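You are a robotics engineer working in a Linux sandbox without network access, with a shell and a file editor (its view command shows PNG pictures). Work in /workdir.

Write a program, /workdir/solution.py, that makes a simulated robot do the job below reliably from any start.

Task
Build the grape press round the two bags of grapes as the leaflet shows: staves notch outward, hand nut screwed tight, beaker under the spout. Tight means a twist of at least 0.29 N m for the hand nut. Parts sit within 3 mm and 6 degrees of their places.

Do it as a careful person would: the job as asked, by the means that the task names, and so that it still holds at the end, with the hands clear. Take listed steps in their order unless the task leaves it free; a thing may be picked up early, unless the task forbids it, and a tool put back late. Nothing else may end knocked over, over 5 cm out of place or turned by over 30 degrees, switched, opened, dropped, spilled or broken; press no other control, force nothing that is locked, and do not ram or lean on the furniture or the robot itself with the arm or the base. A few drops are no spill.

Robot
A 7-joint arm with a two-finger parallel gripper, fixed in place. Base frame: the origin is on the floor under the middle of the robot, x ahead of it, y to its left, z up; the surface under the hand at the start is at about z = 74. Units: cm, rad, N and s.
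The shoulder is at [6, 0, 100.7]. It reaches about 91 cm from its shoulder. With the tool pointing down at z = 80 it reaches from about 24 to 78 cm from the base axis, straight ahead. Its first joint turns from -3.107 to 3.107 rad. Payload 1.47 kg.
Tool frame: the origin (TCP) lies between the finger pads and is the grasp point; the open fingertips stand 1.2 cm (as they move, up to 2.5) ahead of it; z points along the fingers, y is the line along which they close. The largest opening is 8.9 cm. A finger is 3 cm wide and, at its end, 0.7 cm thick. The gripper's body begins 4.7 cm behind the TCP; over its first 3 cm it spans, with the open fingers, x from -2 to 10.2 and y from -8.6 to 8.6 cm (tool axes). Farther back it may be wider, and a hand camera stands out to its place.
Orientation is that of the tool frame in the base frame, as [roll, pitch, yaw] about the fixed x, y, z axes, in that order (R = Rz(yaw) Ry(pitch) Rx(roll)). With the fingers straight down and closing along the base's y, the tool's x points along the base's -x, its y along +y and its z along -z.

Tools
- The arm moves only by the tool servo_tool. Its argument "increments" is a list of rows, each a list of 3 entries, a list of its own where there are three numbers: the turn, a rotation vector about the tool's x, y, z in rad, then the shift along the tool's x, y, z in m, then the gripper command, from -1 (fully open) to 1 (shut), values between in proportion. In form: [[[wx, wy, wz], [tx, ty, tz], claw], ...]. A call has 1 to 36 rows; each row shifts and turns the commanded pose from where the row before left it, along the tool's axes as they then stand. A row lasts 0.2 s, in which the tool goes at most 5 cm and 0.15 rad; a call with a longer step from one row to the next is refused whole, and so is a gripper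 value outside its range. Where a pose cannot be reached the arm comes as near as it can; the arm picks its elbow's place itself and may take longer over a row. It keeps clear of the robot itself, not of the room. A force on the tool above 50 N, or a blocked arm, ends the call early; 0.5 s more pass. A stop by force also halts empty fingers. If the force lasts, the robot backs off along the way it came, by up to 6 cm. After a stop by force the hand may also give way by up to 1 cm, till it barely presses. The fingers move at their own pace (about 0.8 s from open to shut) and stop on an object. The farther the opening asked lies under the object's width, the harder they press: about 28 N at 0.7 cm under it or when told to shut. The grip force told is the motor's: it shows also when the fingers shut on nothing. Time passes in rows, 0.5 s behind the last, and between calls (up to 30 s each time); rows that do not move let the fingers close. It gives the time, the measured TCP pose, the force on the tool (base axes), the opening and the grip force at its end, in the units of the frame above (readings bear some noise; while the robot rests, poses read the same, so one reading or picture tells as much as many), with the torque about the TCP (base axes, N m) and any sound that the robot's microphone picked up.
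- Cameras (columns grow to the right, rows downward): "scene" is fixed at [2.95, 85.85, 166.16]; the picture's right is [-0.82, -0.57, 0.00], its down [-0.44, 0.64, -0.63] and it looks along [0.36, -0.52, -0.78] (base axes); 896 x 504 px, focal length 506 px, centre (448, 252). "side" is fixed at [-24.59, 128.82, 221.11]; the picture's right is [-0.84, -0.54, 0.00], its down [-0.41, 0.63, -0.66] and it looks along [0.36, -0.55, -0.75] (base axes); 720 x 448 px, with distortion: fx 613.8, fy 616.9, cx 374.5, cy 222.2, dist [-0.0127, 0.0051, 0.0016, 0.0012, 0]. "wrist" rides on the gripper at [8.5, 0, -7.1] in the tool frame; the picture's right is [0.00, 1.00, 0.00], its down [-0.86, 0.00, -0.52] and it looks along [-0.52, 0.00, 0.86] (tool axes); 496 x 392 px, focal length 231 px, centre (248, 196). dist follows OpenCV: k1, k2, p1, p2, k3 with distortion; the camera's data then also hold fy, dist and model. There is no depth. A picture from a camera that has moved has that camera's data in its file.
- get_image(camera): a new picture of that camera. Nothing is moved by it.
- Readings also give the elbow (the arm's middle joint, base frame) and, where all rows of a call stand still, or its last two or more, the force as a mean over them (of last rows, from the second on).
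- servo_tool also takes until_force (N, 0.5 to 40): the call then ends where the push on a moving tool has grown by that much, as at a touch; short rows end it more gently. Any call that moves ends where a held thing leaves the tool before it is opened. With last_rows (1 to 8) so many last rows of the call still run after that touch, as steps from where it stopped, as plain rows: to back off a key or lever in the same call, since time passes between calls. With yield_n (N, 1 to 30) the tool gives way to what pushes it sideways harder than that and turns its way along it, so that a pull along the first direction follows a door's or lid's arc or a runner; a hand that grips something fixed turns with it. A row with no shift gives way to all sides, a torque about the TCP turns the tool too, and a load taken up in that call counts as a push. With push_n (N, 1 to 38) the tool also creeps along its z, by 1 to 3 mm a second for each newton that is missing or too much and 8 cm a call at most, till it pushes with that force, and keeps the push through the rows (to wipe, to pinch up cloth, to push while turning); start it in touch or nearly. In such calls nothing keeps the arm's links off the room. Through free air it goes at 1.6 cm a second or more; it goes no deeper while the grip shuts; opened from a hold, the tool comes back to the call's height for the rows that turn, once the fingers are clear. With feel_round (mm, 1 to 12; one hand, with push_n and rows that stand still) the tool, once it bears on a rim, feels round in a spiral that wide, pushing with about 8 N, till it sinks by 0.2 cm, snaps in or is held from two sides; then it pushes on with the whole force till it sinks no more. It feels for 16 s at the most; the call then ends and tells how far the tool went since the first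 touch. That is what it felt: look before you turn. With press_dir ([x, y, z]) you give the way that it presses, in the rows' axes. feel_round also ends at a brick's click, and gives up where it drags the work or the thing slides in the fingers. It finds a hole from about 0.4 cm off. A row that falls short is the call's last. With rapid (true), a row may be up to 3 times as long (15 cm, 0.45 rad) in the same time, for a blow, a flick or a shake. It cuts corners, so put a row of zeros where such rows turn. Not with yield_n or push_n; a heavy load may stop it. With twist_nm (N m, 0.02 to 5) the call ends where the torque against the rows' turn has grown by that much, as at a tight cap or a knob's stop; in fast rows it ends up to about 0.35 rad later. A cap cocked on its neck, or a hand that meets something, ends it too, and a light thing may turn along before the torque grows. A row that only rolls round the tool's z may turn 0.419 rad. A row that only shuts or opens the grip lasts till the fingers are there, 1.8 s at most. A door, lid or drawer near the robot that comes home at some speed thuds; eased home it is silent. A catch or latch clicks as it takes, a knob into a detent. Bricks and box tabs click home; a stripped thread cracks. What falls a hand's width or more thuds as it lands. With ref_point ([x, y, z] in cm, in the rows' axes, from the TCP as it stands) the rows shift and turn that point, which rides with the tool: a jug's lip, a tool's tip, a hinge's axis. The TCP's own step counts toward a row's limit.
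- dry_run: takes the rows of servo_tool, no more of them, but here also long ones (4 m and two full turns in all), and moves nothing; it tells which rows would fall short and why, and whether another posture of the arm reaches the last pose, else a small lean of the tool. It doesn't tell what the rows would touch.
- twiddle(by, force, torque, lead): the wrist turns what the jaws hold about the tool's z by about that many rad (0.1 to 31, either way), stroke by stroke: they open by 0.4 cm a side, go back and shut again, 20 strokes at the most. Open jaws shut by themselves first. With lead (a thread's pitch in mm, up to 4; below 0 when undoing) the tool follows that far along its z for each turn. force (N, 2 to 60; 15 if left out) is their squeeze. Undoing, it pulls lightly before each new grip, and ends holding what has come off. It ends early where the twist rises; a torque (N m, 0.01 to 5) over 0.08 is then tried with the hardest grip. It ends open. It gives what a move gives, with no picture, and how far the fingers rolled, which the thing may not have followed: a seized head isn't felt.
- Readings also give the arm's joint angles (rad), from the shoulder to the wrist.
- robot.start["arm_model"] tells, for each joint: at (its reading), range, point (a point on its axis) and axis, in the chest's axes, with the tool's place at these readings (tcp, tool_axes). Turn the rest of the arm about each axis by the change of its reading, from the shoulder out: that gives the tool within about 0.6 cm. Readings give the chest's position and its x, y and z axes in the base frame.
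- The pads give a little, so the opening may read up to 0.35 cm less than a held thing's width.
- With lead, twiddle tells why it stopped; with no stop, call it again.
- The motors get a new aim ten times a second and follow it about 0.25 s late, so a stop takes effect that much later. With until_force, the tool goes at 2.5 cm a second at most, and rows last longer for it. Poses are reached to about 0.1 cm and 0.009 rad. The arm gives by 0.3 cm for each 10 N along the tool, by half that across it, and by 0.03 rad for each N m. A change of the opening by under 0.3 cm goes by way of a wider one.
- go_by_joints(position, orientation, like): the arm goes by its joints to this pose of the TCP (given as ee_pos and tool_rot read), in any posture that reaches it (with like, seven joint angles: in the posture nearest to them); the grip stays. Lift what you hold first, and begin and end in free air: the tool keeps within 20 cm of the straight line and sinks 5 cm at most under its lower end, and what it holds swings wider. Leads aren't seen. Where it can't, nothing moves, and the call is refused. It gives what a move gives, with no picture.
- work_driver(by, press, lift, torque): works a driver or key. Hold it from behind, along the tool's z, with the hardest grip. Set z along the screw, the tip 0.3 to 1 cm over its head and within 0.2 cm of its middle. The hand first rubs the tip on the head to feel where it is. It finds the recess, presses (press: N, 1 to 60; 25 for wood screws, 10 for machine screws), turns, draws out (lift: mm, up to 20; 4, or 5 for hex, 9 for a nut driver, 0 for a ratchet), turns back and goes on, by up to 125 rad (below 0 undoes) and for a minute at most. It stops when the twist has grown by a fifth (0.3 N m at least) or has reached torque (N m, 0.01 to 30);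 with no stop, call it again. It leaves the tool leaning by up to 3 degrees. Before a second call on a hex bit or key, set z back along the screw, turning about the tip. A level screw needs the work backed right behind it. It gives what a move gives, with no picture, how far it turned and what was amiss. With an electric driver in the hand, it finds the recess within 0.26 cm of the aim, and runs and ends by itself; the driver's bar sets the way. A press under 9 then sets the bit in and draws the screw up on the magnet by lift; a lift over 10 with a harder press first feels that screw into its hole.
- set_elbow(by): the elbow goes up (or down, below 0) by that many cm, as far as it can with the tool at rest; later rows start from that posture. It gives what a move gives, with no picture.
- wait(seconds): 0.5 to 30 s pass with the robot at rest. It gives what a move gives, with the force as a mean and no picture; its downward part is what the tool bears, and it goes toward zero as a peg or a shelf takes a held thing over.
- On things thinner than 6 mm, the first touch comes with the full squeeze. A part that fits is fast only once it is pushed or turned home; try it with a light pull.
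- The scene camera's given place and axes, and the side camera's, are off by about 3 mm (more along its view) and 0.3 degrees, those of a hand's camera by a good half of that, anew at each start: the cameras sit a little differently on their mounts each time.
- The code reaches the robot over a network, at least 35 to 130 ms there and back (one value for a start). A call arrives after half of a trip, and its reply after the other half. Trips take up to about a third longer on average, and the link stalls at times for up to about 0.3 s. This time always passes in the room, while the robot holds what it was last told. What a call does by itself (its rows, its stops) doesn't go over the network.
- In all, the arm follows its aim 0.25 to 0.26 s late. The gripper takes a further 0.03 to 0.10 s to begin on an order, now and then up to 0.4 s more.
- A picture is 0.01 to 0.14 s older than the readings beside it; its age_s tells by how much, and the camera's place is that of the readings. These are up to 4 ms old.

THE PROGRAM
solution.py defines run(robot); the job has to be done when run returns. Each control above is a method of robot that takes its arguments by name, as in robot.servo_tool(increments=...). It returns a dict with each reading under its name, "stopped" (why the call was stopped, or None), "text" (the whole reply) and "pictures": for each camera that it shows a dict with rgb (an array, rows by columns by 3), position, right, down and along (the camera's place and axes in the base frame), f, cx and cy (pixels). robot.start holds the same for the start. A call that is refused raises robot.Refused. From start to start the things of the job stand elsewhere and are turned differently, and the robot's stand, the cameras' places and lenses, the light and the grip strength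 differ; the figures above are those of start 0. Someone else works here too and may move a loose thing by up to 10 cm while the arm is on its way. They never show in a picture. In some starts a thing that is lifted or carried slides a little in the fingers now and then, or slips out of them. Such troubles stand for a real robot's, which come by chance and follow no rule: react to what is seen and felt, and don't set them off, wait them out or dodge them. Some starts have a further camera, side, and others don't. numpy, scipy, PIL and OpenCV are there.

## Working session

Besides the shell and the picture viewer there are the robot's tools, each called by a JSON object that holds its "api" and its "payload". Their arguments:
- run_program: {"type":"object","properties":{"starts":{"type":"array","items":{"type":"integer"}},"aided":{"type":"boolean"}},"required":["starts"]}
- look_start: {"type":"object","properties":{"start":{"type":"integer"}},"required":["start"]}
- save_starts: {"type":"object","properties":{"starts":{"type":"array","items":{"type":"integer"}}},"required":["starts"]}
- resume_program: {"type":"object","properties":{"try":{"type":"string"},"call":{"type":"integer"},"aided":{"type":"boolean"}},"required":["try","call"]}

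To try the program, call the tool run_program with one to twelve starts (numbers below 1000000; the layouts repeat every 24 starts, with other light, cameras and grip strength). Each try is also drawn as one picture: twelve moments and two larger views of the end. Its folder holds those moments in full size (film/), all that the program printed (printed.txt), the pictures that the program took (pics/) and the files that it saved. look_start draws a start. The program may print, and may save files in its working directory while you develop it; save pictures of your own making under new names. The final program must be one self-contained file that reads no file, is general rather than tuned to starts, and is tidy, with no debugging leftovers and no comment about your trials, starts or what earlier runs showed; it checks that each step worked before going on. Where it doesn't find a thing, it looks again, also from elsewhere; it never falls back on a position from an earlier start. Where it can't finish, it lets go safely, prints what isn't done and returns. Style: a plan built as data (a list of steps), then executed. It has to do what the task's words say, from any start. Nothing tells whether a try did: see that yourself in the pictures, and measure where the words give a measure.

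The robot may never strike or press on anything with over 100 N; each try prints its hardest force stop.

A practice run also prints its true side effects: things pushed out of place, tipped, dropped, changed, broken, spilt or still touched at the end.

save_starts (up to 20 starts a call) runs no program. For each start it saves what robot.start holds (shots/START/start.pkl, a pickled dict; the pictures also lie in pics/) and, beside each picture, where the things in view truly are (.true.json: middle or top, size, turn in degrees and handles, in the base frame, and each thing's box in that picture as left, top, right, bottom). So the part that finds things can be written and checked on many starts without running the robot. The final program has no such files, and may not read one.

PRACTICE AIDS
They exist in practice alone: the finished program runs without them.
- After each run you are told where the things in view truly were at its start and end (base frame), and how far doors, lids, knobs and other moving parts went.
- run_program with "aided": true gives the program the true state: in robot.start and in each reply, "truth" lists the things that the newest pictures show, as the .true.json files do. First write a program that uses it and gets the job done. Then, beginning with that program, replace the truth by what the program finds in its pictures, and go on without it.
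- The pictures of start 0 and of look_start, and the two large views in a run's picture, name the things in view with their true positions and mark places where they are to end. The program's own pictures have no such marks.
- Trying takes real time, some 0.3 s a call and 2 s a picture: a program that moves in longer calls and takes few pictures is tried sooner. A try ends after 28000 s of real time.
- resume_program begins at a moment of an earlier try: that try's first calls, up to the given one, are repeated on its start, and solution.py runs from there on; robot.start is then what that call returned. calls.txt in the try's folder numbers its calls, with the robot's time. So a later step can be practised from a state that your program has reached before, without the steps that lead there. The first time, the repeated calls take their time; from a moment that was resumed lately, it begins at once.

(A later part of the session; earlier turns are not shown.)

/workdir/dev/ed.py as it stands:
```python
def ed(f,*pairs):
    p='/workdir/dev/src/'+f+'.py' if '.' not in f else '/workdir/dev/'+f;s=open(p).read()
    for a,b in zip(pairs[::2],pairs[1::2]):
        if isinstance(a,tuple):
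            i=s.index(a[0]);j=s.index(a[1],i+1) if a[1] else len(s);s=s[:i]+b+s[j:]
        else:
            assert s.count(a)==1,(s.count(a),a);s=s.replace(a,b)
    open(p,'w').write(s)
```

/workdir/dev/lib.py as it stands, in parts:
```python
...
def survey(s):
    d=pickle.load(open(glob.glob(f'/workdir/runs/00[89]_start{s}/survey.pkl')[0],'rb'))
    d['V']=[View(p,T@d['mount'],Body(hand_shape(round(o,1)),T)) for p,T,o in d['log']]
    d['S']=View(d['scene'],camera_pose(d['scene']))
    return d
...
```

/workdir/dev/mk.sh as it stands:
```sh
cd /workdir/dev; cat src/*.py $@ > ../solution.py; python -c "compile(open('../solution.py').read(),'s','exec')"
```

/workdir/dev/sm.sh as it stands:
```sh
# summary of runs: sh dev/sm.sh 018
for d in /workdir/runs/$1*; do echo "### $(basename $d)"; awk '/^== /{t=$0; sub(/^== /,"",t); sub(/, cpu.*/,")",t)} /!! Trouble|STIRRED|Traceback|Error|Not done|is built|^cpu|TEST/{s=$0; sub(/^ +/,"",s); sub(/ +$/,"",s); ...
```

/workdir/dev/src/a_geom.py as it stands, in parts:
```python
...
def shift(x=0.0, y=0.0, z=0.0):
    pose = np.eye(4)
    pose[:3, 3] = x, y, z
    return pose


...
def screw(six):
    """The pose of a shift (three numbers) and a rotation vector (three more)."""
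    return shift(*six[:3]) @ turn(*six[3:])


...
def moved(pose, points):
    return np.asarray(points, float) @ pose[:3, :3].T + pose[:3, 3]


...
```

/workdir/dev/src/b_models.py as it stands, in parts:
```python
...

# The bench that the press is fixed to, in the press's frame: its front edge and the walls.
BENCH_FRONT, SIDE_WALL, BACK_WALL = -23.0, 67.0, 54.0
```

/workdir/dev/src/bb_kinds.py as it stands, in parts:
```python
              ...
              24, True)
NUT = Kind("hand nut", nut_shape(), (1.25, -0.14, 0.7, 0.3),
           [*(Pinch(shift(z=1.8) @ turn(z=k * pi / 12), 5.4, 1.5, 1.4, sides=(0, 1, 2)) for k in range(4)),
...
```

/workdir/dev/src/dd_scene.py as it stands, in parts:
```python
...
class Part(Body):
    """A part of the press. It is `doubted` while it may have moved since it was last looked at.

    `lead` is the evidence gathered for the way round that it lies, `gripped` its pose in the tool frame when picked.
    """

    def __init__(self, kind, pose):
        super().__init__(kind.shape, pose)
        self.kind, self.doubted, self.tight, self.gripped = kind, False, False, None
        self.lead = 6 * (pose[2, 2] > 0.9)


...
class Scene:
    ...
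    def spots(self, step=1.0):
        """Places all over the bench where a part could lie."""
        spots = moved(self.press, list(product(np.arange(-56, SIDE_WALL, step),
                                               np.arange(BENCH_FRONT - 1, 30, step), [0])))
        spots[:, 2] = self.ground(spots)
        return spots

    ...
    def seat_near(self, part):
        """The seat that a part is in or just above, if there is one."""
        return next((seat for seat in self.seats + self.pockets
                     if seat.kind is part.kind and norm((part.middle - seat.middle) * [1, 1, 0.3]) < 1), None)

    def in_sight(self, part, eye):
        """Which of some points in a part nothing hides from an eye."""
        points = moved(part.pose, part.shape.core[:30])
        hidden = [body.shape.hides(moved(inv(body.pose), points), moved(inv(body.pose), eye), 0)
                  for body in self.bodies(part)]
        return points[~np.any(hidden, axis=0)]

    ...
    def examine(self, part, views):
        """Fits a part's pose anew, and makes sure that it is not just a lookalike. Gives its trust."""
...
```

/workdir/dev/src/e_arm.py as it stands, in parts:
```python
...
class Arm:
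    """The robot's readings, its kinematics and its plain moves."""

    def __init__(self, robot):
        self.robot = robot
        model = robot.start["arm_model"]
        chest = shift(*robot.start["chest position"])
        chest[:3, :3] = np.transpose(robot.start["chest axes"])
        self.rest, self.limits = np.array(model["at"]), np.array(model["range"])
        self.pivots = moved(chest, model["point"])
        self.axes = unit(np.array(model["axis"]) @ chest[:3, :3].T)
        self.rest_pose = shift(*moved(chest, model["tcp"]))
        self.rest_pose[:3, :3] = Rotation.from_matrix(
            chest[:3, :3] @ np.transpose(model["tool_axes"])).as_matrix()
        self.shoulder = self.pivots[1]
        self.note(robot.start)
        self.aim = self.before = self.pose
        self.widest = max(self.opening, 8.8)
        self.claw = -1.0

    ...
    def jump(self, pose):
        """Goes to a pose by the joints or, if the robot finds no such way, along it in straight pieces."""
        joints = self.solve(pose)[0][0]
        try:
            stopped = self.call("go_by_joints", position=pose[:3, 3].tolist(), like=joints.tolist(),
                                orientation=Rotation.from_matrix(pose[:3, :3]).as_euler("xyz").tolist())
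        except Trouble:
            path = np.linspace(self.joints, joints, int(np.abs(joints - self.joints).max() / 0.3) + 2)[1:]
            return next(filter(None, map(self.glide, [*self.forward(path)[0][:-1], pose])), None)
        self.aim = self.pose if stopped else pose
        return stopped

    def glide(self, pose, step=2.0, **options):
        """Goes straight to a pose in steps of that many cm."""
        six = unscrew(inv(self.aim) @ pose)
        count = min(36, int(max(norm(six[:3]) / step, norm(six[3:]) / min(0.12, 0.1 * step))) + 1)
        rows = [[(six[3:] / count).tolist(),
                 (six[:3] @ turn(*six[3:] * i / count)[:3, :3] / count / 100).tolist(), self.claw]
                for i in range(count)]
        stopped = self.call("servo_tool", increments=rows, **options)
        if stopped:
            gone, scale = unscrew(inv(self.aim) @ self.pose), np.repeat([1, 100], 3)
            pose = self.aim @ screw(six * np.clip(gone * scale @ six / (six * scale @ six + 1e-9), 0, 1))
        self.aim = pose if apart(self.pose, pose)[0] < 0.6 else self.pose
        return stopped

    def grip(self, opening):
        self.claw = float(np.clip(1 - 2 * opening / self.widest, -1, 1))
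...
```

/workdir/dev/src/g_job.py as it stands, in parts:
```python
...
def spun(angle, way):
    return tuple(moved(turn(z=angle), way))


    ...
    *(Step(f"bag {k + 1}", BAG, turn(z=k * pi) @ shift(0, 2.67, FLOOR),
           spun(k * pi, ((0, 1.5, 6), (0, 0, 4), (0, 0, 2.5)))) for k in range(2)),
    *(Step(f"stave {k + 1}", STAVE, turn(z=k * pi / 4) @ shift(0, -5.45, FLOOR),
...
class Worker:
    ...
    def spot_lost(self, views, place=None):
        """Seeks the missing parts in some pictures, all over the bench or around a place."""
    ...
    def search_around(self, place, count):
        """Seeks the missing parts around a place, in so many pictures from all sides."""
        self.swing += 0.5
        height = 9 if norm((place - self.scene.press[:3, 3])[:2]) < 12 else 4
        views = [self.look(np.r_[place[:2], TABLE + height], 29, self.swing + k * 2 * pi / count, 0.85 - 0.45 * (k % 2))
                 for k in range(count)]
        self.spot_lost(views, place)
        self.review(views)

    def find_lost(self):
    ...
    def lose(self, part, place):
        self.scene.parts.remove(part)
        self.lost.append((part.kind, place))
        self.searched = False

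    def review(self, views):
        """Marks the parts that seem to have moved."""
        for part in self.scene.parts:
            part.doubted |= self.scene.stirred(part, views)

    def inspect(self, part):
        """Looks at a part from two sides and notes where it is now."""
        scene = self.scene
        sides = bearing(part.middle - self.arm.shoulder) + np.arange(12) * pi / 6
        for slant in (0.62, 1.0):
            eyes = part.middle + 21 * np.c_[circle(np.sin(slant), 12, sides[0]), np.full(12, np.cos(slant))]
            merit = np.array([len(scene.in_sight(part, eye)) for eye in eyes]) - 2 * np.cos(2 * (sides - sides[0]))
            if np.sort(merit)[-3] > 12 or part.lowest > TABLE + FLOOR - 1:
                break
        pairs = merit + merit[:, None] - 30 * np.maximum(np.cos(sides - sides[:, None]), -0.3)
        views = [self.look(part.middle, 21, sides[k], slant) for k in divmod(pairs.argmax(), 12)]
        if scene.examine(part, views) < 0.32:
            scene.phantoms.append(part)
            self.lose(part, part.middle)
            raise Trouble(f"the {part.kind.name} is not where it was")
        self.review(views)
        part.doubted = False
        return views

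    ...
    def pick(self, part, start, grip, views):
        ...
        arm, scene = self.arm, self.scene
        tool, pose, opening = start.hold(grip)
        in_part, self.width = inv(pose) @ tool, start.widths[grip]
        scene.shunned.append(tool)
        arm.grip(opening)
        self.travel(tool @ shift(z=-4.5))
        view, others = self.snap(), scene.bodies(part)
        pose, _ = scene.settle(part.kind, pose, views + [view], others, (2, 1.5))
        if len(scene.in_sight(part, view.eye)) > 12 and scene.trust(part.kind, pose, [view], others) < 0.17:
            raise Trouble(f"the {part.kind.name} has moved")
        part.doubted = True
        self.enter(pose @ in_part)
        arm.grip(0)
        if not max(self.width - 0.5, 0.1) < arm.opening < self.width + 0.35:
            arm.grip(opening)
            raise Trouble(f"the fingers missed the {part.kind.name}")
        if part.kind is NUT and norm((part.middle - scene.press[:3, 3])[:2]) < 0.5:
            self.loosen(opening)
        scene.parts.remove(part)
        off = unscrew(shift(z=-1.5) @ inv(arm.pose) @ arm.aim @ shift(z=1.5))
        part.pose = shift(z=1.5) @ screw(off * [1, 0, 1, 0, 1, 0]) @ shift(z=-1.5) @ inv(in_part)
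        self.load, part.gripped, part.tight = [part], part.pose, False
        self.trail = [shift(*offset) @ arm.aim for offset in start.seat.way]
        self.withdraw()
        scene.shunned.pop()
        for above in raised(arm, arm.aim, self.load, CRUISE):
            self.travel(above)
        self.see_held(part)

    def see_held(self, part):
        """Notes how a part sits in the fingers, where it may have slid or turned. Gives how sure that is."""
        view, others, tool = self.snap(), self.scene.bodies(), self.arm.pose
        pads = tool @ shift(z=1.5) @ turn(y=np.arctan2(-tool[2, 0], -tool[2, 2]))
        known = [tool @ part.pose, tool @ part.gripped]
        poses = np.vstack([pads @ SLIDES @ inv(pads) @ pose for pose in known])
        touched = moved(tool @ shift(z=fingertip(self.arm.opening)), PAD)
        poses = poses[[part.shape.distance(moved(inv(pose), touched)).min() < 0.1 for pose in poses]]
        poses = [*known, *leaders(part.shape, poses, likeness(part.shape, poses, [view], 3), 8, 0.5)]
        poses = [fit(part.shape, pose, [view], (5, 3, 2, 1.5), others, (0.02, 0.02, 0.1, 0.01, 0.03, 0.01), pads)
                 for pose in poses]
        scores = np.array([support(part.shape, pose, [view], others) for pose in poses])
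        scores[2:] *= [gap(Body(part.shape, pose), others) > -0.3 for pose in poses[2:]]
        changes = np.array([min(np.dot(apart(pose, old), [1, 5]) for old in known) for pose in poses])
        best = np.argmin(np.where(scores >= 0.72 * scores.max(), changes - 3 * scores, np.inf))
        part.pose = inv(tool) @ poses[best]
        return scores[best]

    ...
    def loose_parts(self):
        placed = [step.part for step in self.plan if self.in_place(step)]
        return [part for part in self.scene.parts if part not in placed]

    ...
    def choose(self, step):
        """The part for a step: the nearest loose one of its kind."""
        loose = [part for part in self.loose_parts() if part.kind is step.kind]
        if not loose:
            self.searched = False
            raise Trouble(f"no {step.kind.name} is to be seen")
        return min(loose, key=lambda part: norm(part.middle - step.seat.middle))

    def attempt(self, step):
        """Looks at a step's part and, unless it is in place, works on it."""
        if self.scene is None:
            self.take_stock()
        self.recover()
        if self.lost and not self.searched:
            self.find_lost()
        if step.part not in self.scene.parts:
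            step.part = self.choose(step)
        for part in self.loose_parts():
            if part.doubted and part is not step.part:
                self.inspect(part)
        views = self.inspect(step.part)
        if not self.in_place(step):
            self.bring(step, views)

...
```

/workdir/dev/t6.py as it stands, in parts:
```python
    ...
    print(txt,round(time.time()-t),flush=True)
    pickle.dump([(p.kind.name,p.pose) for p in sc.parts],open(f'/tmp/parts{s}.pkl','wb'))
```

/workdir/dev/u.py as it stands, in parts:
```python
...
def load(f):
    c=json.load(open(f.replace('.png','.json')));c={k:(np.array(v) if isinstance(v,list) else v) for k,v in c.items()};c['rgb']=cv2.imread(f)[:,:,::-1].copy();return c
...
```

```bash
cd /workdir/dev; export OMP_NUM_THREADS=1 OPENBLAS_NUM_THREADS=1; python - <<'E'
from ed import ed
ed('g_job',
"(0.02, 0.02, 0.1, 0.01, 0.03, 0.01), pads)","(0.07, 0.02, 0.1, 0.01, 0.03, 0.01), pads)",
"spun(k * pi, ((0, 1.5, 6), (0, 0, 4), (0, 0, 2.5))))","spun(k * pi, ((0, 1.5, 6), (0, 1, 2.8), (0, 0, 2.6))))",
"""        self.spot_lost(views, place)
        self.review(views)
""","""        for part in self.review(views):
            if not self.scene.seat_near(part):
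                self.lose(part, part.middle)
        self.spot_lost(views, place)
""",
('    def review(','    def inspect('),'''    def review(self, views):
        """Marks and gives the parts that seem to have moved."""
        stirred = [part for part in self.scene.parts if self.scene.stirred(part, views)]
        for part in stirred:
            part.doubted = True
        return stirred

''',
"if scene.examine(part, views) < 0.32:","if scene.examine(part, views) < min(0.32 + 0.1 * part.misses, 0.52):",
"""        if len(scene.in_sight(part, view.eye)) > 12 and""","""        part.misses += 1
        if len(scene.in_sight(part, view.eye)) > 12 and""",
"self.load, part.gripped, part.tight = [part], part.pose, False","self.load, part.gripped, part.tight, part.misses = [part], part.pose, False, 0",
"""        if step.part not in self.scene.parts:
            step.part = self.choose(step)
        for part in self.loose_parts():
            if part.doubted and part is not step.part:
                self.inspect(part)
""","""        for part in self.loose_parts():
            if part.doubted and part is not step.part:
                self.inspect(part)
        if step.part not in self.scene.parts:
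            step.part = self.choose(step)
""")
ed('dd_scene',
"""    `lead` is the evidence gathered for the way round that it lies, `gripped` its pose in the tool frame when picked.
""","""    `lead` is the evidence gathered for the way round that it lies, `gripped` its pose in the tool frame
    when it was picked up, `misses` how often that failed since.
""",
"self.kind, self.doubted, self.tight, self.gripped = kind, False, False, None","self.kind, self.doubted, self.tight, self.gripped, self.misses = kind, False, False, None, 0",
"np.arange(-56, SIDE_WALL, step)","np.arange(BENCH_END, SIDE_WALL, step)")
ed('b_models',"its front edge and the walls.\nBENCH_FRONT, SIDE_WALL, BACK_WALL = -23.0, 67.0, 54.0","its front edge, its free end and the walls.\nBENCH_FRONT, BENCH_END, SIDE_WALL, BACK_WALL = -23.0, -50.0, 67.0, 54.0")
ed('e_arm',
"""        self.aim = self.before = self.pose
""","""        self.aim = self.before = self.pose
        self.adrift = False
""",
'''"""The robot's readings, its kinematics and its plain moves."""''','''"""The robot's readings, its kinematics and its plain moves.

    `aim` is the commanded pose. After a stop it is `adrift`: known only roughly.
    """''',
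"""        self.aim = self.pose if stopped else pose
""","""        self.aim, self.adrift = self.pose if stopped else pose, bool(stopped)
""",
"""            pose = self.aim @ screw(six * np.clip(gone * scale @ six / (six * scale @ six + 1e-9), 0, 1))
""","""            pose = self.aim @ screw(six * np.clip(gone * scale @ six / (six * scale @ six + 1e-9), 0, 1))
            self.adrift = True
        elif self.adrift:
            pose = shift(*0.4 * (self.pose - pose)[:3, 3]) @ pose
""")
from lib import *
F=pickle.load(open('fix.pkl','rb'))
xs=[]
for s in range(24,48):
    d=pickle.load(open(glob.glob(f'/workdir/runs/00[89]_start{s}/survey.pkl')[0],'rb'));T=inv(d['press'])
    P=pickle.load(open(f'/tmp/parts{s}.pkl','rb'))
    m=sorted((round((T@p)[0,3],1),k) for k,p in P)
    print(s,(T@F[s]['rack'])[:2,3].round(1),m[0],m[-1],[(k[:4],(T@p)[:2,3].round().tolist()) for k,p in P if k in('disc','washer','hand nut')])
E
```

```text
24 [-28.2 -11.6] (np.float64(-37.7), 'stave') (np.float64(52.7), 'washer') [('hand', [37.0, 6.0]), ('disc', [20.0, -15.0]), ('wash', [53.0, -7.0])]
25 [-28.1 -13.1] (np.float64(-37.6), 'stave') (np.float64(51.3), 'washer') [('disc', [3.0, -15.0]), ('hand', [15.0, -15.0]), ('wash', [51.0, -19.0])]
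26 [-28.6 -10.2] (np.float64(-37.9), 'stave') (np.float64(48.4), 'beaker') [('disc', [47.0, -1.0]), ('wash', [48.0, -8.0]), ('hand', [30.0, -19.0])]
27 [-27.5 -13.2] (np.float64(-37.1), 'hoop') (np.float64(48.2), 'half plate') [('disc', [-7.0, -17.0]), ('wash', [26.0, -2.0]), ('hand', [32.0, -18.0])]
28 [-26.8 -10. ] (np.float64(-36.5), 'hoop') (np.float64(43.5), 'half plate') [('disc', [5.0, -18.0]), ('wash', [43.0, 8.0]), ('hand', [32.0, -14.0])]
29 [-25.4 -10.6] (np.float64(-35.6), 'hoop') (np.float64(48.2), 'bag') [('disc', [0.0, -15.0]), ('wash', [11.0, -13.0]), ('hand', [41.0, -12.0])]
30 [-29.1 -12.4] (np.float64(-38.5), 'stave') (np.float64(48.6), 'block') [('disc', [2.0, -20.0]), ('wash', [41.0, 8.0]), ('hand', [27.0, 2.0])]
31 [-25.4  -9.7] (np.float64(-34.7), 'stave') (np.float64(50.4), 'half plate') [('disc', [2.0, -15.0]), ('wash', [39.0, -0.0]), ('hand', [26.0, -19.0])]
32 [-27.4 -10.1] (np.float64(-36.9), 'stave') (np.float64(51.3), 'beaker') [('disc', [-7.0, -15.0]), ('wash', [31.0, -15.0]), ('hand', [47.0, -6.0])]
33 [-29.3 -11.8] (np.float64(-38.8), 'stave') (np.float64(55.3), 'disc') [('wash', [-6.0, -14.0]), ('disc', [55.0, -3.0]), ('hand', [41.0, 14.0])]
34 [-26.5 -10.4] (np.float64(-39.9), 'hoop') (np.float64(51.3), 'bag') [('wash', [30.0, -5.0]), ('hand', [8.0, -21.0]), ('disc', [29.0, 3.0])]
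35 [-26.2 -10.8] (np.float64(-35.9), 'stave') (np.float64(48.6), 'hand nut') [('wash', [2.0, 15.0]), ('disc', [30.0, -20.0]), ('hand', [49.0, -18.0])]
36 [-30.2 -11.7] (np.float64(-40.0), 'stave') (np.float64(51.3), 'bag') [('wash', [5.0, -14.0]), ('hand', [49.0, 3.0]), ('disc', [28.0, -12.0])]
37 [-31.2 -11. ] (np.float64(-40.9), 'stave') (np.float64(48.5), 'washer') [('disc', [6.0, -15.0]), ('wash', [49.0, 4.0]), ('hand', [44.0, 16.0])]
38 [-25.7 -10. ] (np.float64(-35.1), 'stave') (np.float64(50.8), 'hand nut') [('disc', [9.0, -20.0]), ('wash', [-3.0, -20.0]), ('hand', [51.0, -10.0])]
39 [-26.1 -10.1] (np.float64(-35.6), 'stave') (np.float64(52.2), 'washer') [('hand', [51.0, -16.0]), ('disc', [21.0, -9.0]), ('wash', [52.0, 3.0])]
40 [-24.8 -12.1] (np.float64(-34.3), 'stave') (np.float64(51.0), 'half plate') [('hand', [41.0, 8.0]), ('disc', [21.0, -11.0]), ('wash', [38.0, -21.0])]
41 [-31.   -9.1] (np.float64(-56.0), 'disc') (np.float64(49.1), 'half plate') [('wash', [38.0, 3.0]), ('hand', [7.0, -18.0]), ('disc', [-56.0, 7.0])]
42 [-27.9  -9.6] (np.float64(-37.6), 'stave') (np.float64(49.1), 'half plate') [('hand', [37.0, 2.0]), ('disc', [8.0, -15.0]), ('wash', [18.0, -18.0])]
43 [-27.9 -13.2] (np.float64(-37.3), 'stave') (np.float64(48.8), 'block') [('wash', [24.0, -12.0]), ('disc', [9.0, -16.0]), ('hand', [27.0, -20.0])]
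44 [-25.6 -13.2] (np.float64(-35.1), 'stave') (np.float64(49.3), 'beaker') [('wash', [8.0, 16.0]), ('hand', [10.0, -21.0]), ('disc', [20.0, -16.0])]
45 [-28.  -11.7] (np.float64(-37.3), 'stave') (np.float64(49.1), 'bag') [('wash', [35.0, -13.0]), ('disc', [17.0, -15.0]), ('hand', [33.0, -20.0])]
46 [-27.9 -10.9] (np.float64(-37.7), 'stave') (np.float64(50.9), 'bag') [('wash', [-1.0, -14.0]), ('disc', [39.0, -9.0]), ('hand', [38.0, -20.0])]
47 [-31.5 -11.7] (np.float64(-41.2), 'stave') (np.float64(50.7), 'block') [('disc', [28.0, -18.0]), ('hand', [35.0, -10.0]), ('wash', [40.0, -21.0])]
```

```bash
cd /workdir/dev; export OMP_NUM_THREADS=1 OPENBLAS_NUM_THREADS=1; timeout 400 python mock.py 26 2>&1 | tail -4; sh mk.sh debug.py
```

```text
start 26
The press is built and the hand nut is tight.
26 calls 435 cpu 52
```

{"api": "run_program", "payload": {"starts": [48,49,50,51,52,53,54,55], "aided": true}}

```text
start 48: the program ran to its end; ended at 1741 s after 961 calls; force stops 0; side effects: none; picture: runs/022_start48/film.png
truly, at the start (base frame, cm): juice beaker middle [40.4, 12.5, 77.4], turned -86.0 degrees; bag of grapes middle [59.0, 12.5, 78.0], turned -157.0 degrees; half round plate middle [24.6, -11.5, 75.3], turned 124.0 degrees; press block middle [55.1, -12.4, 76.2], turned -10.0 degrees; bag of grapes middle [62.3, -3.2, 76.9], turned -124.0 degrees; half round plate middle [40.4, -6.7, 76.4], turned -56.0 degrees; press block middle [31.9, 23.4, 75.1], turned -165.0 degrees; basket stave middle [32.3, 70.5, 79.7], turned -94.0 degrees; basket stave middle [31.9, 64.3, 79.7], turned -94.0 degrees; basket stave middle [31.5, 58.1, 79.7], turned -94.0 degrees; basket stave middle [31.0, 51.9, 79.7], turned -94.0 degrees;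 basket stave middle [38.5, 70.1, 79.7], turned -94.0 degrees; basket stave middle [38.1, 63.9, 79.7], turned -94.0 degrees; basket stave middle [37.6, 57.7, 79.7], turned -94.0 degrees; basket stave middle [37.2, 51.5, 79.7], turned -94.0 degrees; basket hoop middle [53.2, 69.5, 75.9], turned 56.0 degrees
truly, at the end (base frame, cm): juice beaker middle [46.4, 21.4, 77.5], turned -171.0 degrees; bag of grapes middle [49.2, 32.8, 84.1], turned -89.0 degrees; half round plate middle [43.8, 32.9, 88.3], turned 90.0 degrees; press block middle [46.5, 34.8, 90.7], turned -180.0 degrees; bag of grapes middle [43.8, 32.7, 84.1], turned 92.0 degrees; half round plate middle [49.5, 32.7, 88.3], turned -90.0 degrees; press block middle [46.5, 31.1, 90.7], turned 180.0 degrees; basket stave middle [42.6, 36.7, 85.8], turned -135.0 degrees; basket stave middle [50.3, 36.7, 85.8], turned 135.0 degrees; basket stave middle [50.4, 29.0, 85.8], turned 45.0 degrees; basket stave middle [42.6, 29.0, 85.8], turned -45.0 degrees; basket stave middle [46.5, 38.3, 85.8], turned 180.0 degrees; basket stave middle [52.0, 32.8, 85.8], turned 90.0 degrees; basket stave middle [46.5, 27.4, 85.8], turned 0.0 degrees; basket stave middle [41.1, 32.8, 85.8], turned -90.0 degrees; basket hoop middle [46.5, 32.8, 89.2], turned 90.0 degrees

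start 49: the program ran to its end; ended at 1187 s after 636 calls; force stops 0; side effects: none; picture: runs/022_start49/film.png
truly, at the start (base frame, cm): juice beaker middle [27.3, -27.3, 77.4], turned 108.0 degrees; bag of grapes middle [28.9, -40.1, 78.0], turned -57.0 degrees; half round plate middle [36.8, -21.0, 76.4], turned 122.0 degrees; press block middle [48.4, -38.2, 75.1], turned 60.0 degrees; bag of grapes middle [35.2, -51.9, 77.6], turned 112.0 degrees; half round plate middle [12.9, -39.0, 75.3], turned -178.0 degrees; press block middle [25.2, -12.2, 75.1], turned 21.0 degrees; basket stave middle [71.9, 27.8, 79.7], turned -140.0 degrees; basket stave middle [67.1, 23.8, 79.7], turned -140.0 degrees; basket stave middle [62.4, 19.8, 79.7], turned -140.0 degrees; basket stave middle [57.6, 15.9, 79.7], turned -140.0 degrees; basket stave middle [75.8, 23.0, 79.7], turned -140.0 degrees; basket stave middle [71.1, 19.1, 79.7], turned -140.0 degrees; basket stave middle [66.3, 15.1, 79.7], turned -140.0 degrees; basket stave middle [61.6, 11.1, 79.7], turned -140.0 degrees; basket hoop middle [80.6, 9.9, 75.9], turned 32.0 degrees
truly, at the end (base frame, cm): juice beaker middle [48.1, -17.8, 77.5], turned 46.0 degrees; bag of grapes middle [58.0, -11.7, 84.1], turned -134.0 degrees; half round plate middle [58.2, -11.8, 88.3], turned -135.0 degrees; press block middle [54.8, -11.0, 90.7], turned 135.0 degrees; bag of grapes middle [54.2, -7.7, 84.1], turned 47.0 degrees; half round plate middle [54.1, -7.7, 88.3], turned 45.0 degrees; press block middle [57.5, -8.4, 90.7], turned -45.0 degrees; basket stave middle [56.1, -4.3, 85.8], turned -180.0 degrees; basket stave middle [61.5, -9.7, 85.8], turned 90.0 degrees; basket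 stave middle [56.1, -15.2, 85.8], turned 0.0 degrees; basket stave middle [50.6, -9.7, 85.8], turned -90.0 degrees; basket stave middle [59.9, -5.8, 85.8], turned 135.0 degrees; basket stave middle [60.0, -13.6, 85.8], turned 45.0 degrees; basket stave middle [52.2, -13.6, 85.8], turned -45.0 degrees; basket stave middle [52.2, -5.8, 85.8], turned -135.0 degrees; basket hoop middle [56.1, -9.7, 89.2], turned 45.0 degrees

start 50: the program ran to its end; ended at 1917 s after 865 calls; force stops 0; side effects: none; picture: runs/022_start50/film.png
truly, at the start (base frame, cm): juice beaker middle [54.3, -3.6, 76.3], turned 76.0 degrees; bag of grapes middle [59.1, 30.1, 78.0], turned 52.0 degrees; half round plate middle [46.1, 54.3, 75.3], turned 148.0 degrees; press block middle [29.9, 30.6, 75.1], turned -48.0 degrees; bag of grapes middle [55.0, 15.1, 78.0], turned -5.0 degrees; half round plate middle [76.0, 25.3, 75.3], turned 135.0 degrees; press block middle [43.8, 25.8, 76.2], turned -25.0 degrees; basket stave middle [-1.9, 62.6, 79.7], turned -44.0 degrees; basket stave middle [2.6, 58.3, 79.7], turned -44.0 degrees; basket stave middle [7.1, 54.0, 79.7], turned -44.0 degrees; basket stave middle [11.5, 49.7, 79.7], turned -44.0 degrees; basket stave middle [2.5, 67.1, 79.7], turned -44.0 degrees; basket stave middle [6.9, 62.8, 79.7], turned -44.0 degrees; basket stave middle [11.4, 58.5, 79.7], turned -44.0 degrees; basket stave middle [15.8, 54.2, 79.7], turned -44.0 degrees; basket hoop middle [19.1, 75.4, 75.9], turned 127.0 degrees
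truly, at the end (base frame, cm): juice beaker middle [42.6, 37.5, 77.5], turned 53.0 degrees; bag of grapes middle [36.4, 47.4, 84.1], turned -47.0 degrees; half round plate middle [36.5, 47.6, 88.3], turned -44.0 degrees; press block middle [35.8, 44.3, 90.7], turned 45.0 degrees; bag of grapes middle [32.5, 43.5, 84.1], turned 136.0 degrees; half round plate middle [32.5, 43.6, 88.3], turned 135.0 degrees; press block middle [33.1, 46.8, 90.7], turned 46.0 degrees; basket stave middle [29.0, 45.4, 85.8], turned -90.0 degrees; basket stave middle [34.4, 50.9, 85.8], turned -180.0 degrees; basket stave middle [39.9, 45.5, 85.8], turned 90.0 degrees; basket stave middle [34.5, 40.0, 85.8], turned 0.0 degrees; basket stave middle [30.6, 49.3, 85.8], turned -135.0 degrees; basket stave middle [38.3, 49.4, 85.8], turned 135.0 degrees; basket stave middle [38.3, 41.6, 85.8], turned 45.0 degrees; basket stave middle [30.5, 41.6, 85.8], turned -45.0 degrees; basket hoop middle [34.4, 45.5, 89.2], turned 135.0 degrees

start 51: the program ran to its end; ended at 1150 s after 381 calls; force stops 0; side effects: none; picture: runs/022_start51/film.png
truly, at the start (base frame, cm): juice beaker middle [41.1, -21.5, 77.4], turned 170.0 degrees; bag of grapes middle [64.0, -0.5, 78.0], turned 31.0 degrees; half round plate middle [57.0, -25.5, 75.3], turned -168.0 degrees; press block middle [37.4, 9.0, 75.1], turned 162.0 degrees; bag of grapes middle [68.5, -13.6, 78.0], turned -70.0 degrees; half round plate middle [58.9, -15.4, 76.4], turned -90.0 degrees; press block middle [72.2, 10.7, 75.1], turned -98.0 degrees; basket stave middle [40.4, 59.6, 79.7], turned -91.0 degrees; basket stave middle [40.2, 53.4, 79.7], turned -91.0 degrees; basket stave middle [40.1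, 47.2, 79.7], turned -91.0 degrees; basket stave middle [40.0, 41.0, 79.7], turned -91.0 degrees; basket stave middle [46.6, 59.5, 79.7], turned -91.0 degrees; basket stave middle [46.4, 53.3, 79.7], turned -91.0 degrees; basket stave middle [46.3, 47.1, 79.7], turned -91.0 degrees; basket stave middle [46.1, 40.9, 79.7], turned -91.0 degrees; basket hoop middle [62.5, 59.9, 75.8], turned 118.0 degrees
truly, at the end (base frame, cm): juice beaker middle [56.5, 11.5, 77.5], turned 133.0 degrees; bag of grapes middle [59.2, 22.8, 84.1], turned -89.0 degrees; half round plate middle [57.0, -25.5, 75.3], turned -168.0 degrees; press block middle [37.4, 9.0, 75.1], turned 162.0 degrees; bag of grapes middle [53.8, 22.7, 84.1], turned 89.0 degrees; half round plate middle [58.9, -15.4, 76.4], turned -90.0 degrees; press block middle [72.2, 10.7, 75.1], turned -98.0 degrees; basket stave middle [40.4, 59.6, 79.7], turned -91.0 degrees; basket stave middle [49.3, 34.6, 74.4], turned 77.0 degrees; basket stave middle [60.4, 19.0, 85.8], turned 45.0 degrees; basket stave middle [52.7, 19.0, 85.8], turned -45.0 degrees; basket stave middle [46.6, 59.5, 79.7], turned -91.0 degrees; basket stave middle [61.9, 22.9, 85.8], turned 90.0 degrees; basket stave middle [56.5, 17.4, 85.8], turned 0.0 degrees; basket stave middle [51.0, 22.8, 85.8], turned -90.0 degrees; basket hoop middle [62.5, 59.9, 75.8], turned 118.0 degrees

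start 52: the program ran to its end; ended at 1224 s after 666 calls; force stops 0; side effects: none; picture: runs/022_start52/film.png
truly, at the start (base frame, cm): juice beaker middle [19.4, -46.0, 77.4], turned -78.0 degrees; bag of grapes middle [47.3, -65.0, 76.9], turned -16.0 degrees; half round plate middle [40.5, -43.3, 76.4], turned -55.0 degrees; press block middle [29.7, -29.7, 75.1], turned -141.0 degrees; bag of grapes middle [64.4, -41.3, 76.9], turned 51.0 degrees; half round plate middle [25.1, -54.7, 76.2], turned -60.0 degrees; press block middle [32.4, -47.1, 76.2], turned -6.0 degrees; basket stave middle [76.4, 7.1, 79.7], turned -138.0 degrees; basket stave middle [71.8, 3.0, 79.7], turned -138.0 degrees; basket stave middle [67.2, -1.2, 79.7], turned -138.0 degrees; basket stave middle [62.6, -5.3, 79.7], turned -138.0 degrees; basket stave middle [80.6, 2.5, 79.7], turned -138.0 degrees; basket stave middle [76.0, -1.6, 79.7], turned -138.0 degrees; basket stave middle [71.3, -5.8, 79.7], turned -138.0 degrees; basket stave middle [66.7, -9.9, 79.7], turned -138.0 degrees; basket hoop middle [92.0, -8.1, 75.8], turned -7.0 degrees
truly, at the end (base frame, cm): juice beaker middle [51.6, -35.5, 77.5], turned -124.0 degrees; bag of grapes middle [57.6, -25.5, 84.1], turned 44.0 degrees; half round plate middle [61.7, -29.4, 88.3], turned -135.0 degrees; press block middle [58.4, -28.6, 90.7], turned -45.0 degrees; bag of grapes middle [61.5, -29.4, 84.1], turned -134.0 degrees; half round plate middle [57.7, -25.4, 88.3], turned 45.0 degrees; press block middle [61.0, -26.1, 90.7], turned 135.0 degrees; basket stave middle [59.6, -21.9, 85.8], turned 180.0 degrees; basket stave middle [65.1, -27.4, 85.8], turned 90.0 degrees; basket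 stave middle [59.6, -32.8, 85.8], turned 0.0 degrees; basket stave middle [54.1, -27.4, 85.8], turned -90.0 degrees; basket stave middle [63.5, -23.5, 85.8], turned 135.0 degrees; basket stave middle [63.4, -31.3, 85.8], turned 45.0 degrees; basket stave middle [55.8, -31.3, 85.8], turned -45.0 degrees; basket stave middle [55.8, -23.5, 85.8], turned -135.0 degrees; basket hoop middle [59.6, -27.4, 89.2], turned 45.0 degrees

start 53: the program ran to its end; ended at 1294 s after 677 calls; force stops 0; side effects: none; picture: runs/022_start53/film.png
truly, at the start (base frame, cm): juice beaker middle [40.3, 9.5, 77.4], turned -71.0 degrees; bag of grapes middle [67.8, -2.2, 76.9], turned 17.0 degrees; half round plate middle [53.9, 7.0, 76.4], turned -90.0 degrees; press block middle [59.8, -3.8, 76.2], turned 95.0 degrees; bag of grapes middle [53.2, -15.2, 76.9], turned 19.0 degrees; half round plate middle [53.9, -5.4, 76.4], turned -90.0 degrees; press block middle [66.6, -10.3, 75.1], turned -110.0 degrees; basket stave middle [36.7, 67.1, 79.7], turned -83.0 degrees; basket stave middle [37.5, 61.0, 79.7], turned -83.0 degrees; basket stave middle [38.2, 54.8, 79.7], turned -83.0 degrees; basket stave middle [38.9, 48.7, 79.7], turned -83.0 degrees; basket stave middle [42.9, 67.9, 79.7], turned -83.0 degrees; basket stave middle [43.6, 61.7, 79.7], turned -83.0 degrees; basket stave middle [44.3, 55.5, 79.7], turned -83.0 degrees; basket stave middle [45.1, 49.4, 79.7], turned -83.0 degrees; basket hoop middle [54.5, 68.4, 75.9], turned 119.0 degrees
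truly, at the end (base frame, cm): juice beaker middle [51.5, 21.4, 77.5], turned 150.0 degrees; bag of grapes middle [54.3, 32.9, 84.1], turned -91.0 degrees; half round plate middle [54.4, 32.9, 88.3], turned -90.0 degrees; press block middle [51.5, 31.2, 90.7], turned 180.0 degrees; bag of grapes middle [48.8, 33.0, 84.1], turned 90.0 degrees; half round plate middle [48.7, 32.9, 88.3], turned 90.0 degrees; press block middle [51.5, 34.7, 90.7], turned 0.0 degrees; basket stave middle [47.7, 36.7, 85.8], turned -135.0 degrees; basket stave middle [55.4, 36.7, 85.8], turned 135.0 degrees; basket stave middle [55.4, 29.0, 85.8], turned 45.0 degrees; basket stave middle [47.6, 29.0, 85.8], turned -45.0 degrees; basket stave middle [51.5, 38.3, 85.8], turned -180.0 degrees; basket stave middle [57.0, 32.8, 85.8], turned 90.0 degrees; basket stave middle [51.5, 27.4, 85.8], turned 0.0 degrees; basket stave middle [46.0, 32.8, 85.8], turned -90.0 degrees; basket hoop middle [51.5, 32.9, 89.2], turned -90.0 degrees

start 54: the program ran to its end; ended at 1305 s after 655 calls; force stops 0; side effects: none; picture: runs/022_start54/film.png
truly, at the start (base frame, cm): juice beaker middle [10.8, -33.8, 76.8], turned -15.0 degrees; bag of grapes middle [38.3, -60.0, 76.9], turned 94.0 degrees; half round plate middle [28.3, -22.3, 75.3], turned -54.0 degrees; press block middle [19.9, -49.4, 76.2], turned -163.0 degrees; bag of grapes middle [49.2, -42.4, 76.9], turned -122.0 degrees; half round plate middle [14.8, -57.6, 75.8], turned 159.0 degrees; press block middle [6.4, -49.9, 75.1], turned 103.0 degrees; basket stave middle [64.5, 14.5, 79.7], turned -131.0 degrees; basket stave middle [60.4, 9.9, 79.7], turned -131.0 degrees; basket stave middle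 [56.3, 5.2, 79.7], turned -131.0 degrees; basket stave middle [52.3, 0.5, 79.7], turned -131.0 degrees; basket stave middle [69.2, 10.4, 79.7], turned -131.0 degrees; basket stave middle [65.1, 5.8, 79.7], turned -131.0 degrees; basket stave middle [61.0, 1.1, 79.7], turned -131.0 degrees; basket stave middle [56.9, -3.5, 79.7], turned -131.0 degrees; basket hoop middle [67.7, -8.5, 75.9], turned 33.0 degrees
truly, at the end (base frame, cm): juice beaker middle [41.1, -31.9, 77.5], turned -97.0 degrees; bag of grapes middle [47.2, -21.9, 84.1], turned 46.0 degrees; half round plate middle [51.1, -25.9, 88.3], turned -135.0 degrees; press block middle [47.8, -25.0, 90.7], turned -45.0 degrees; bag of grapes middle [51.0, -25.8, 84.1], turned -134.0 degrees; half round plate middle [47.1, -21.9, 88.3], turned 45.0 degrees; press block middle [50.5, -22.4, 90.7], turned -45.0 degrees; basket stave middle [49.0, -18.4, 85.8], turned -180.0 degrees; basket stave middle [54.4, -23.8, 85.8], turned 90.0 degrees; basket stave middle [49.0, -29.3, 85.8], turned 0.0 degrees; basket stave middle [43.6, -23.9, 85.8], turned -90.0 degrees; basket stave middle [52.8, -20.0, 85.8], turned 135.0 degrees; basket stave middle [52.9, -27.7, 85.8], turned 45.0 degrees; basket stave middle [45.2, -27.7, 85.8], turned -45.0 degrees; basket stave middle [45.1, -20.0, 85.8], turned -135.0 degrees; basket hoop middle [49.1, -23.8, 89.2], turned 45.0 degrees

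start 55: the program ran to its end; ended at 1116 s after 589 calls; force stops 0; side effects: none; picture: runs/022_start55/film.png
truly, at the start (base frame, cm): juice beaker middle [23.6, -58.4, 76.8], turned -91.0 degrees; bag of grapes middle [36.8, -33.4, 78.0], turned 31.0 degrees; half round plate middle [55.0, -43.5, 75.3], turned 30.0 degrees; press block middle [30.8, -64.6, 75.1], turned -32.0 degrees; bag of grapes middle [38.1, -43.9, 78.0], turned -141.0 degrees; half round plate middle [11.3, -50.5, 75.3], turned -179.0 degrees; press block middle [38.4, -59.0, 76.2], turned 65.0 degrees; basket stave middle [71.7, 9.7, 79.7], turned -136.0 degrees; basket stave middle [67.3, 5.4, 79.7], turned -136.0 degrees; basket stave middle [62.8, 1.1, 79.7], turned -136.0 degrees; basket stave middle [58.3, -3.2, 79.7], turned -136.0 degrees; basket stave middle [76.0, 5.3, 79.7], turned -136.0 degrees; basket stave middle [71.6, 0.9, 79.7], turned -136.0 degrees; basket stave middle [67.1, -3.4, 79.7], turned -136.0 degrees; basket stave middle [62.6, -7.7, 79.7], turned -136.0 degrees; basket hoop middle [74.4, -16.2, 75.9], turned 143.0 degrees
truly, at the end (base frame, cm): juice beaker middle [48.0, -32.0, 77.5], turned -73.0 degrees; bag of grapes middle [58.1, -25.7, 84.1], turned -134.0 degrees; half round plate middle [58.1, -25.9, 88.3], turned -135.0 degrees; press block middle [57.4, -22.5, 90.7], turned 135.0 degrees; bag of grapes middle [54.2, -21.8, 84.1], turned 46.0 degrees; half round plate middle [54.1, -21.8, 88.3], turned 45.0 degrees; press block middle [54.8, -25.1, 90.7], turned 135.0 degrees; basket stave middle [56.1, -18.4, 85.8], turned -180.0 degrees; basket stave middle [61.5, -23.8, 85.8], turned 90.0 degrees; basket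 stave middle [56.1, -29.3, 85.8], turned 0.0 degrees; basket stave middle [50.6, -23.8, 85.8], turned -90.0 degrees; basket stave middle [59.9, -20.0, 85.8], turned 135.0 degrees; basket stave middle [59.9, -27.7, 85.8], turned 45.0 degrees; basket stave middle [52.2, -27.7, 85.8], turned -45.0 degrees; basket stave middle [52.2, -20.0, 85.8], turned -135.0 degrees; basket hoop middle [56.1, -23.8, 89.2], turned -135.0 degrees
```

```bash
cd /workdir; sh dev/sm.sh 022
```

```text
### 022_start48
  stave 3 /1 (call 168): the stave has moved
  stave 4 /1 (call 206): the stave sits askew in the fingers
     x5
  stave 4 /6 (call 381): the robot refused: it found no way there; nothing moved
  stave 4 /6 (call 381): the stave is not where it was
    found stave [23.41 16.21 1.82] u272,-960v y16.0 0.66
  stave 5 /1 (call 461): the part slipped out of the fingers
    found stave [-29.73 -9.91 3.37] u321,-946 y18.1 0.48
    found hand nut [14.49 8.71 0.87] u590,318 y-116.1 0.62
    found hand nut [15.08 10.18 0.02] u24,74 y133.1 0.67
     x3
  hand nut /4 (call 955): The press is built and the hand nut is tight.
  hand nut /4 (call 955): cpu 268
### 022_start49
  block 2 /1 (call 471): the part slipped out of the fingers
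  block 2 /2 (call 483): the robot refused: it found no way there; nothing moved
    found block [23.53 -20.06 -0.00] u0,-0 y155.6 0.8
     x2
  hand nut /2 (call 629): The press is built and the hand nut is tight.
  hand nut /2 (call 629): cpu 125
### 022_start50
  bag 2 /1 (call 83): the part slipped out of the fingers
    found bag [30.45 -3.13 0.97] u-16,18 y93.1 0.78
    found stave [-25.38 -13.17 1.10] u-0,-0 y1.0 0.62
    found stave [-30.10 10.43 1.66] u-498,-835 y150.4 0.82
    found stave [-14.56 0.30 0.41] u974,50 y92.9 0.77
     x4
  hand nut /3 (call 860): The press is built and the hand nut is tight.
  hand nut /3 (call 860): cpu 220
### 022_start51
  stave 6 /1 (call 259): the part slipped out of the fingers
    found stave [-10.65 -2.71 0.44] u-233,-972v y166.5 0.68
  stave 6 /2 (call 278): TEST shove stave [-10.64 -2.66 0.44] u-232,-973v y166.6
  stave 6 /2 (call 278): the hand cannot get at the stave
  stave 6 /3 (call 298): TEST shove stave [-10.62 -2.66 0.44] u-233,-973v y166.5
  stave 6 /3 (call 298): the hand cannot get at the stave
  stave 6 /4 (call 302): TEST shove stave [-10.62 -2.66 0.44] u-233,-972v y166.5
  stave 6 /4 (call 302): the hand cannot get at the stave
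  stave 6 /5 (call 306): TEST shove stave [-10.66 -2.67 0.45] u-231,-973v y166.6
  stave 6 /5 (call 306): the hand cannot get at the stave
  stave 6 /6 (call 310): TEST shove stave [-10.63 -2.67 0.44] u-233,-973v y166.5
  stave 6 /6 (call 310): the hand cannot get at the stave
  stave 6 /7 (call 314): TEST shove stave [-10.62 -2.67 0.44] u-233,-972v y166.5
  stave 6 /7 (call 314): the hand cannot get at the stave
  stave 6 /8 (call 318): TEST shove stave [-10.62 -2.67 0.44] u-233,-972v y166.5
  stave 6 /8 (call 318): the hand cannot get at the stave
  stave 6 /9 (call 322): TEST shove stave [-10.63 -2.65 0.44] u-233,-973v y166.6
  stave 6 /9 (call 322): the hand cannot get at the stave
  stave 6 /10 (call 326): TEST shove stave [-10.63 -2.68 0.44] u-232,-973v y166.6
  stave 6 /10 (call 326): the hand cannot get at the stave
  stave 6 /11 (call 330): TEST shove stave [-10.63 -2.66 0.45] u-232,-973v y166.6
  stave 6 /11 (call 330): the hand cannot get at the stave
  stave 6 /12 (call 334): TEST shove stave [-10.65 -2.65 0.44] u-233,-972v y166.5
  stave 6 /12 (call 334): the hand cannot get at the stave
  stave 6 /13 (call 338): TEST shove stave [-10.63 -2.68 0.44] u-233,-973v y166.5
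  stave 6 /13 (call 338): the hand cannot get at the stave
  stave 6 /14 (call 342): TEST shove stave [-10.67 -2.65 0.45] u-230,-973v y166.7
  stave 6 /14 (call 342): the hand cannot get at the stave
  stave 6 /15 (call 346): TEST shove stave [-10.62 -2.67 0.44] u-232,-973v y166.6
  stave 6 /15 (call 346): the hand cannot get at the stave
  stave 6 /16 (call 350): TEST shove stave [-10.65 -2.65 0.44] u-232,-973v y166.6
  stave 6 /16 (call 350): the hand cannot get at the stave
  stave 6 /17 (call 354): TEST shove stave [-10.63 -2.64 0.45] u-231,-973v y166.6
  stave 6 /17 (call 354): the hand cannot get at the stave
  stave 6 /18 (call 358): TEST shove stave [-10.63 -2.67 0.44] u-233,-973v y166.6
  stave 6 /18 (call 358): the hand cannot get at the stave
  stave 6 /19 (call 362): TEST shove stave [-10.65 -2.66 0.45] u-230,-973v y166.7
  stave 6 /19 (call 362): the hand cannot get at the stave
  stave 6 /20 (call 366): TEST shove stave [-10.62 -2.66 0.44] u-233,-972v y166.5
  stave 6 /20 (call 366): the hand cannot get at the stave
  stave 6 /21 (call 372): TEST shove stave [-10.63 -2.65 0.44] u-231,-973v y166.6
  stave 6 /21 (call 372): the hand cannot get at the stave
  stave 6 /22 (call 376): TEST shove stave [-10.65 -2.67 0.45] u-230,-973v y166.7
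  stave 6 /22 (call 376): the hand cannot get at the stave
  stave 6 /22 (call 376): Not done: stave 6, stave 7, stave 8, hoop, half plate 1, half plate 2, block 1, block 2, disc, washer, hand nut
  stave 6 /22 (call 376): cpu 639
### 022_start52
  bag 1 /1 (call 51): there is no free way
  bag 1 /2 (call 65): the robot refused: it found no way there; nothing moved
  bag 1 /2 (call 65): there is no free way
  hand nut /2 (call 660): The press is built and the hand nut is tight.
  hand nut /2 (call 660): cpu 126
### 022_start53
  beaker under the spout /1 (call 0): the part slipped out of the fingers
    found beaker [19.65 -6.14 1.10] u-0,0 y90.4 0.81
  block 1 /1 (call 499): the block has moved
  block 1 /2 (call 507): the block is not where it was
    found block [28.65 6.29 1.11] u-0,0 y-174.2 0.81
  hand nut /2 (call 672): The press is built and the hand nut is tight.
  hand nut /2 (call 672): cpu 152
### 022_start54
  hand nut /2 (call 650): The press is built and the hand nut is tight.
  hand nut /2 (call 650): cpu 247
### 022_start55
  hand nut /2 (call 584): The press is built and the hand nut is tight.
  hand nut /2 (call 584): cpu 116
```

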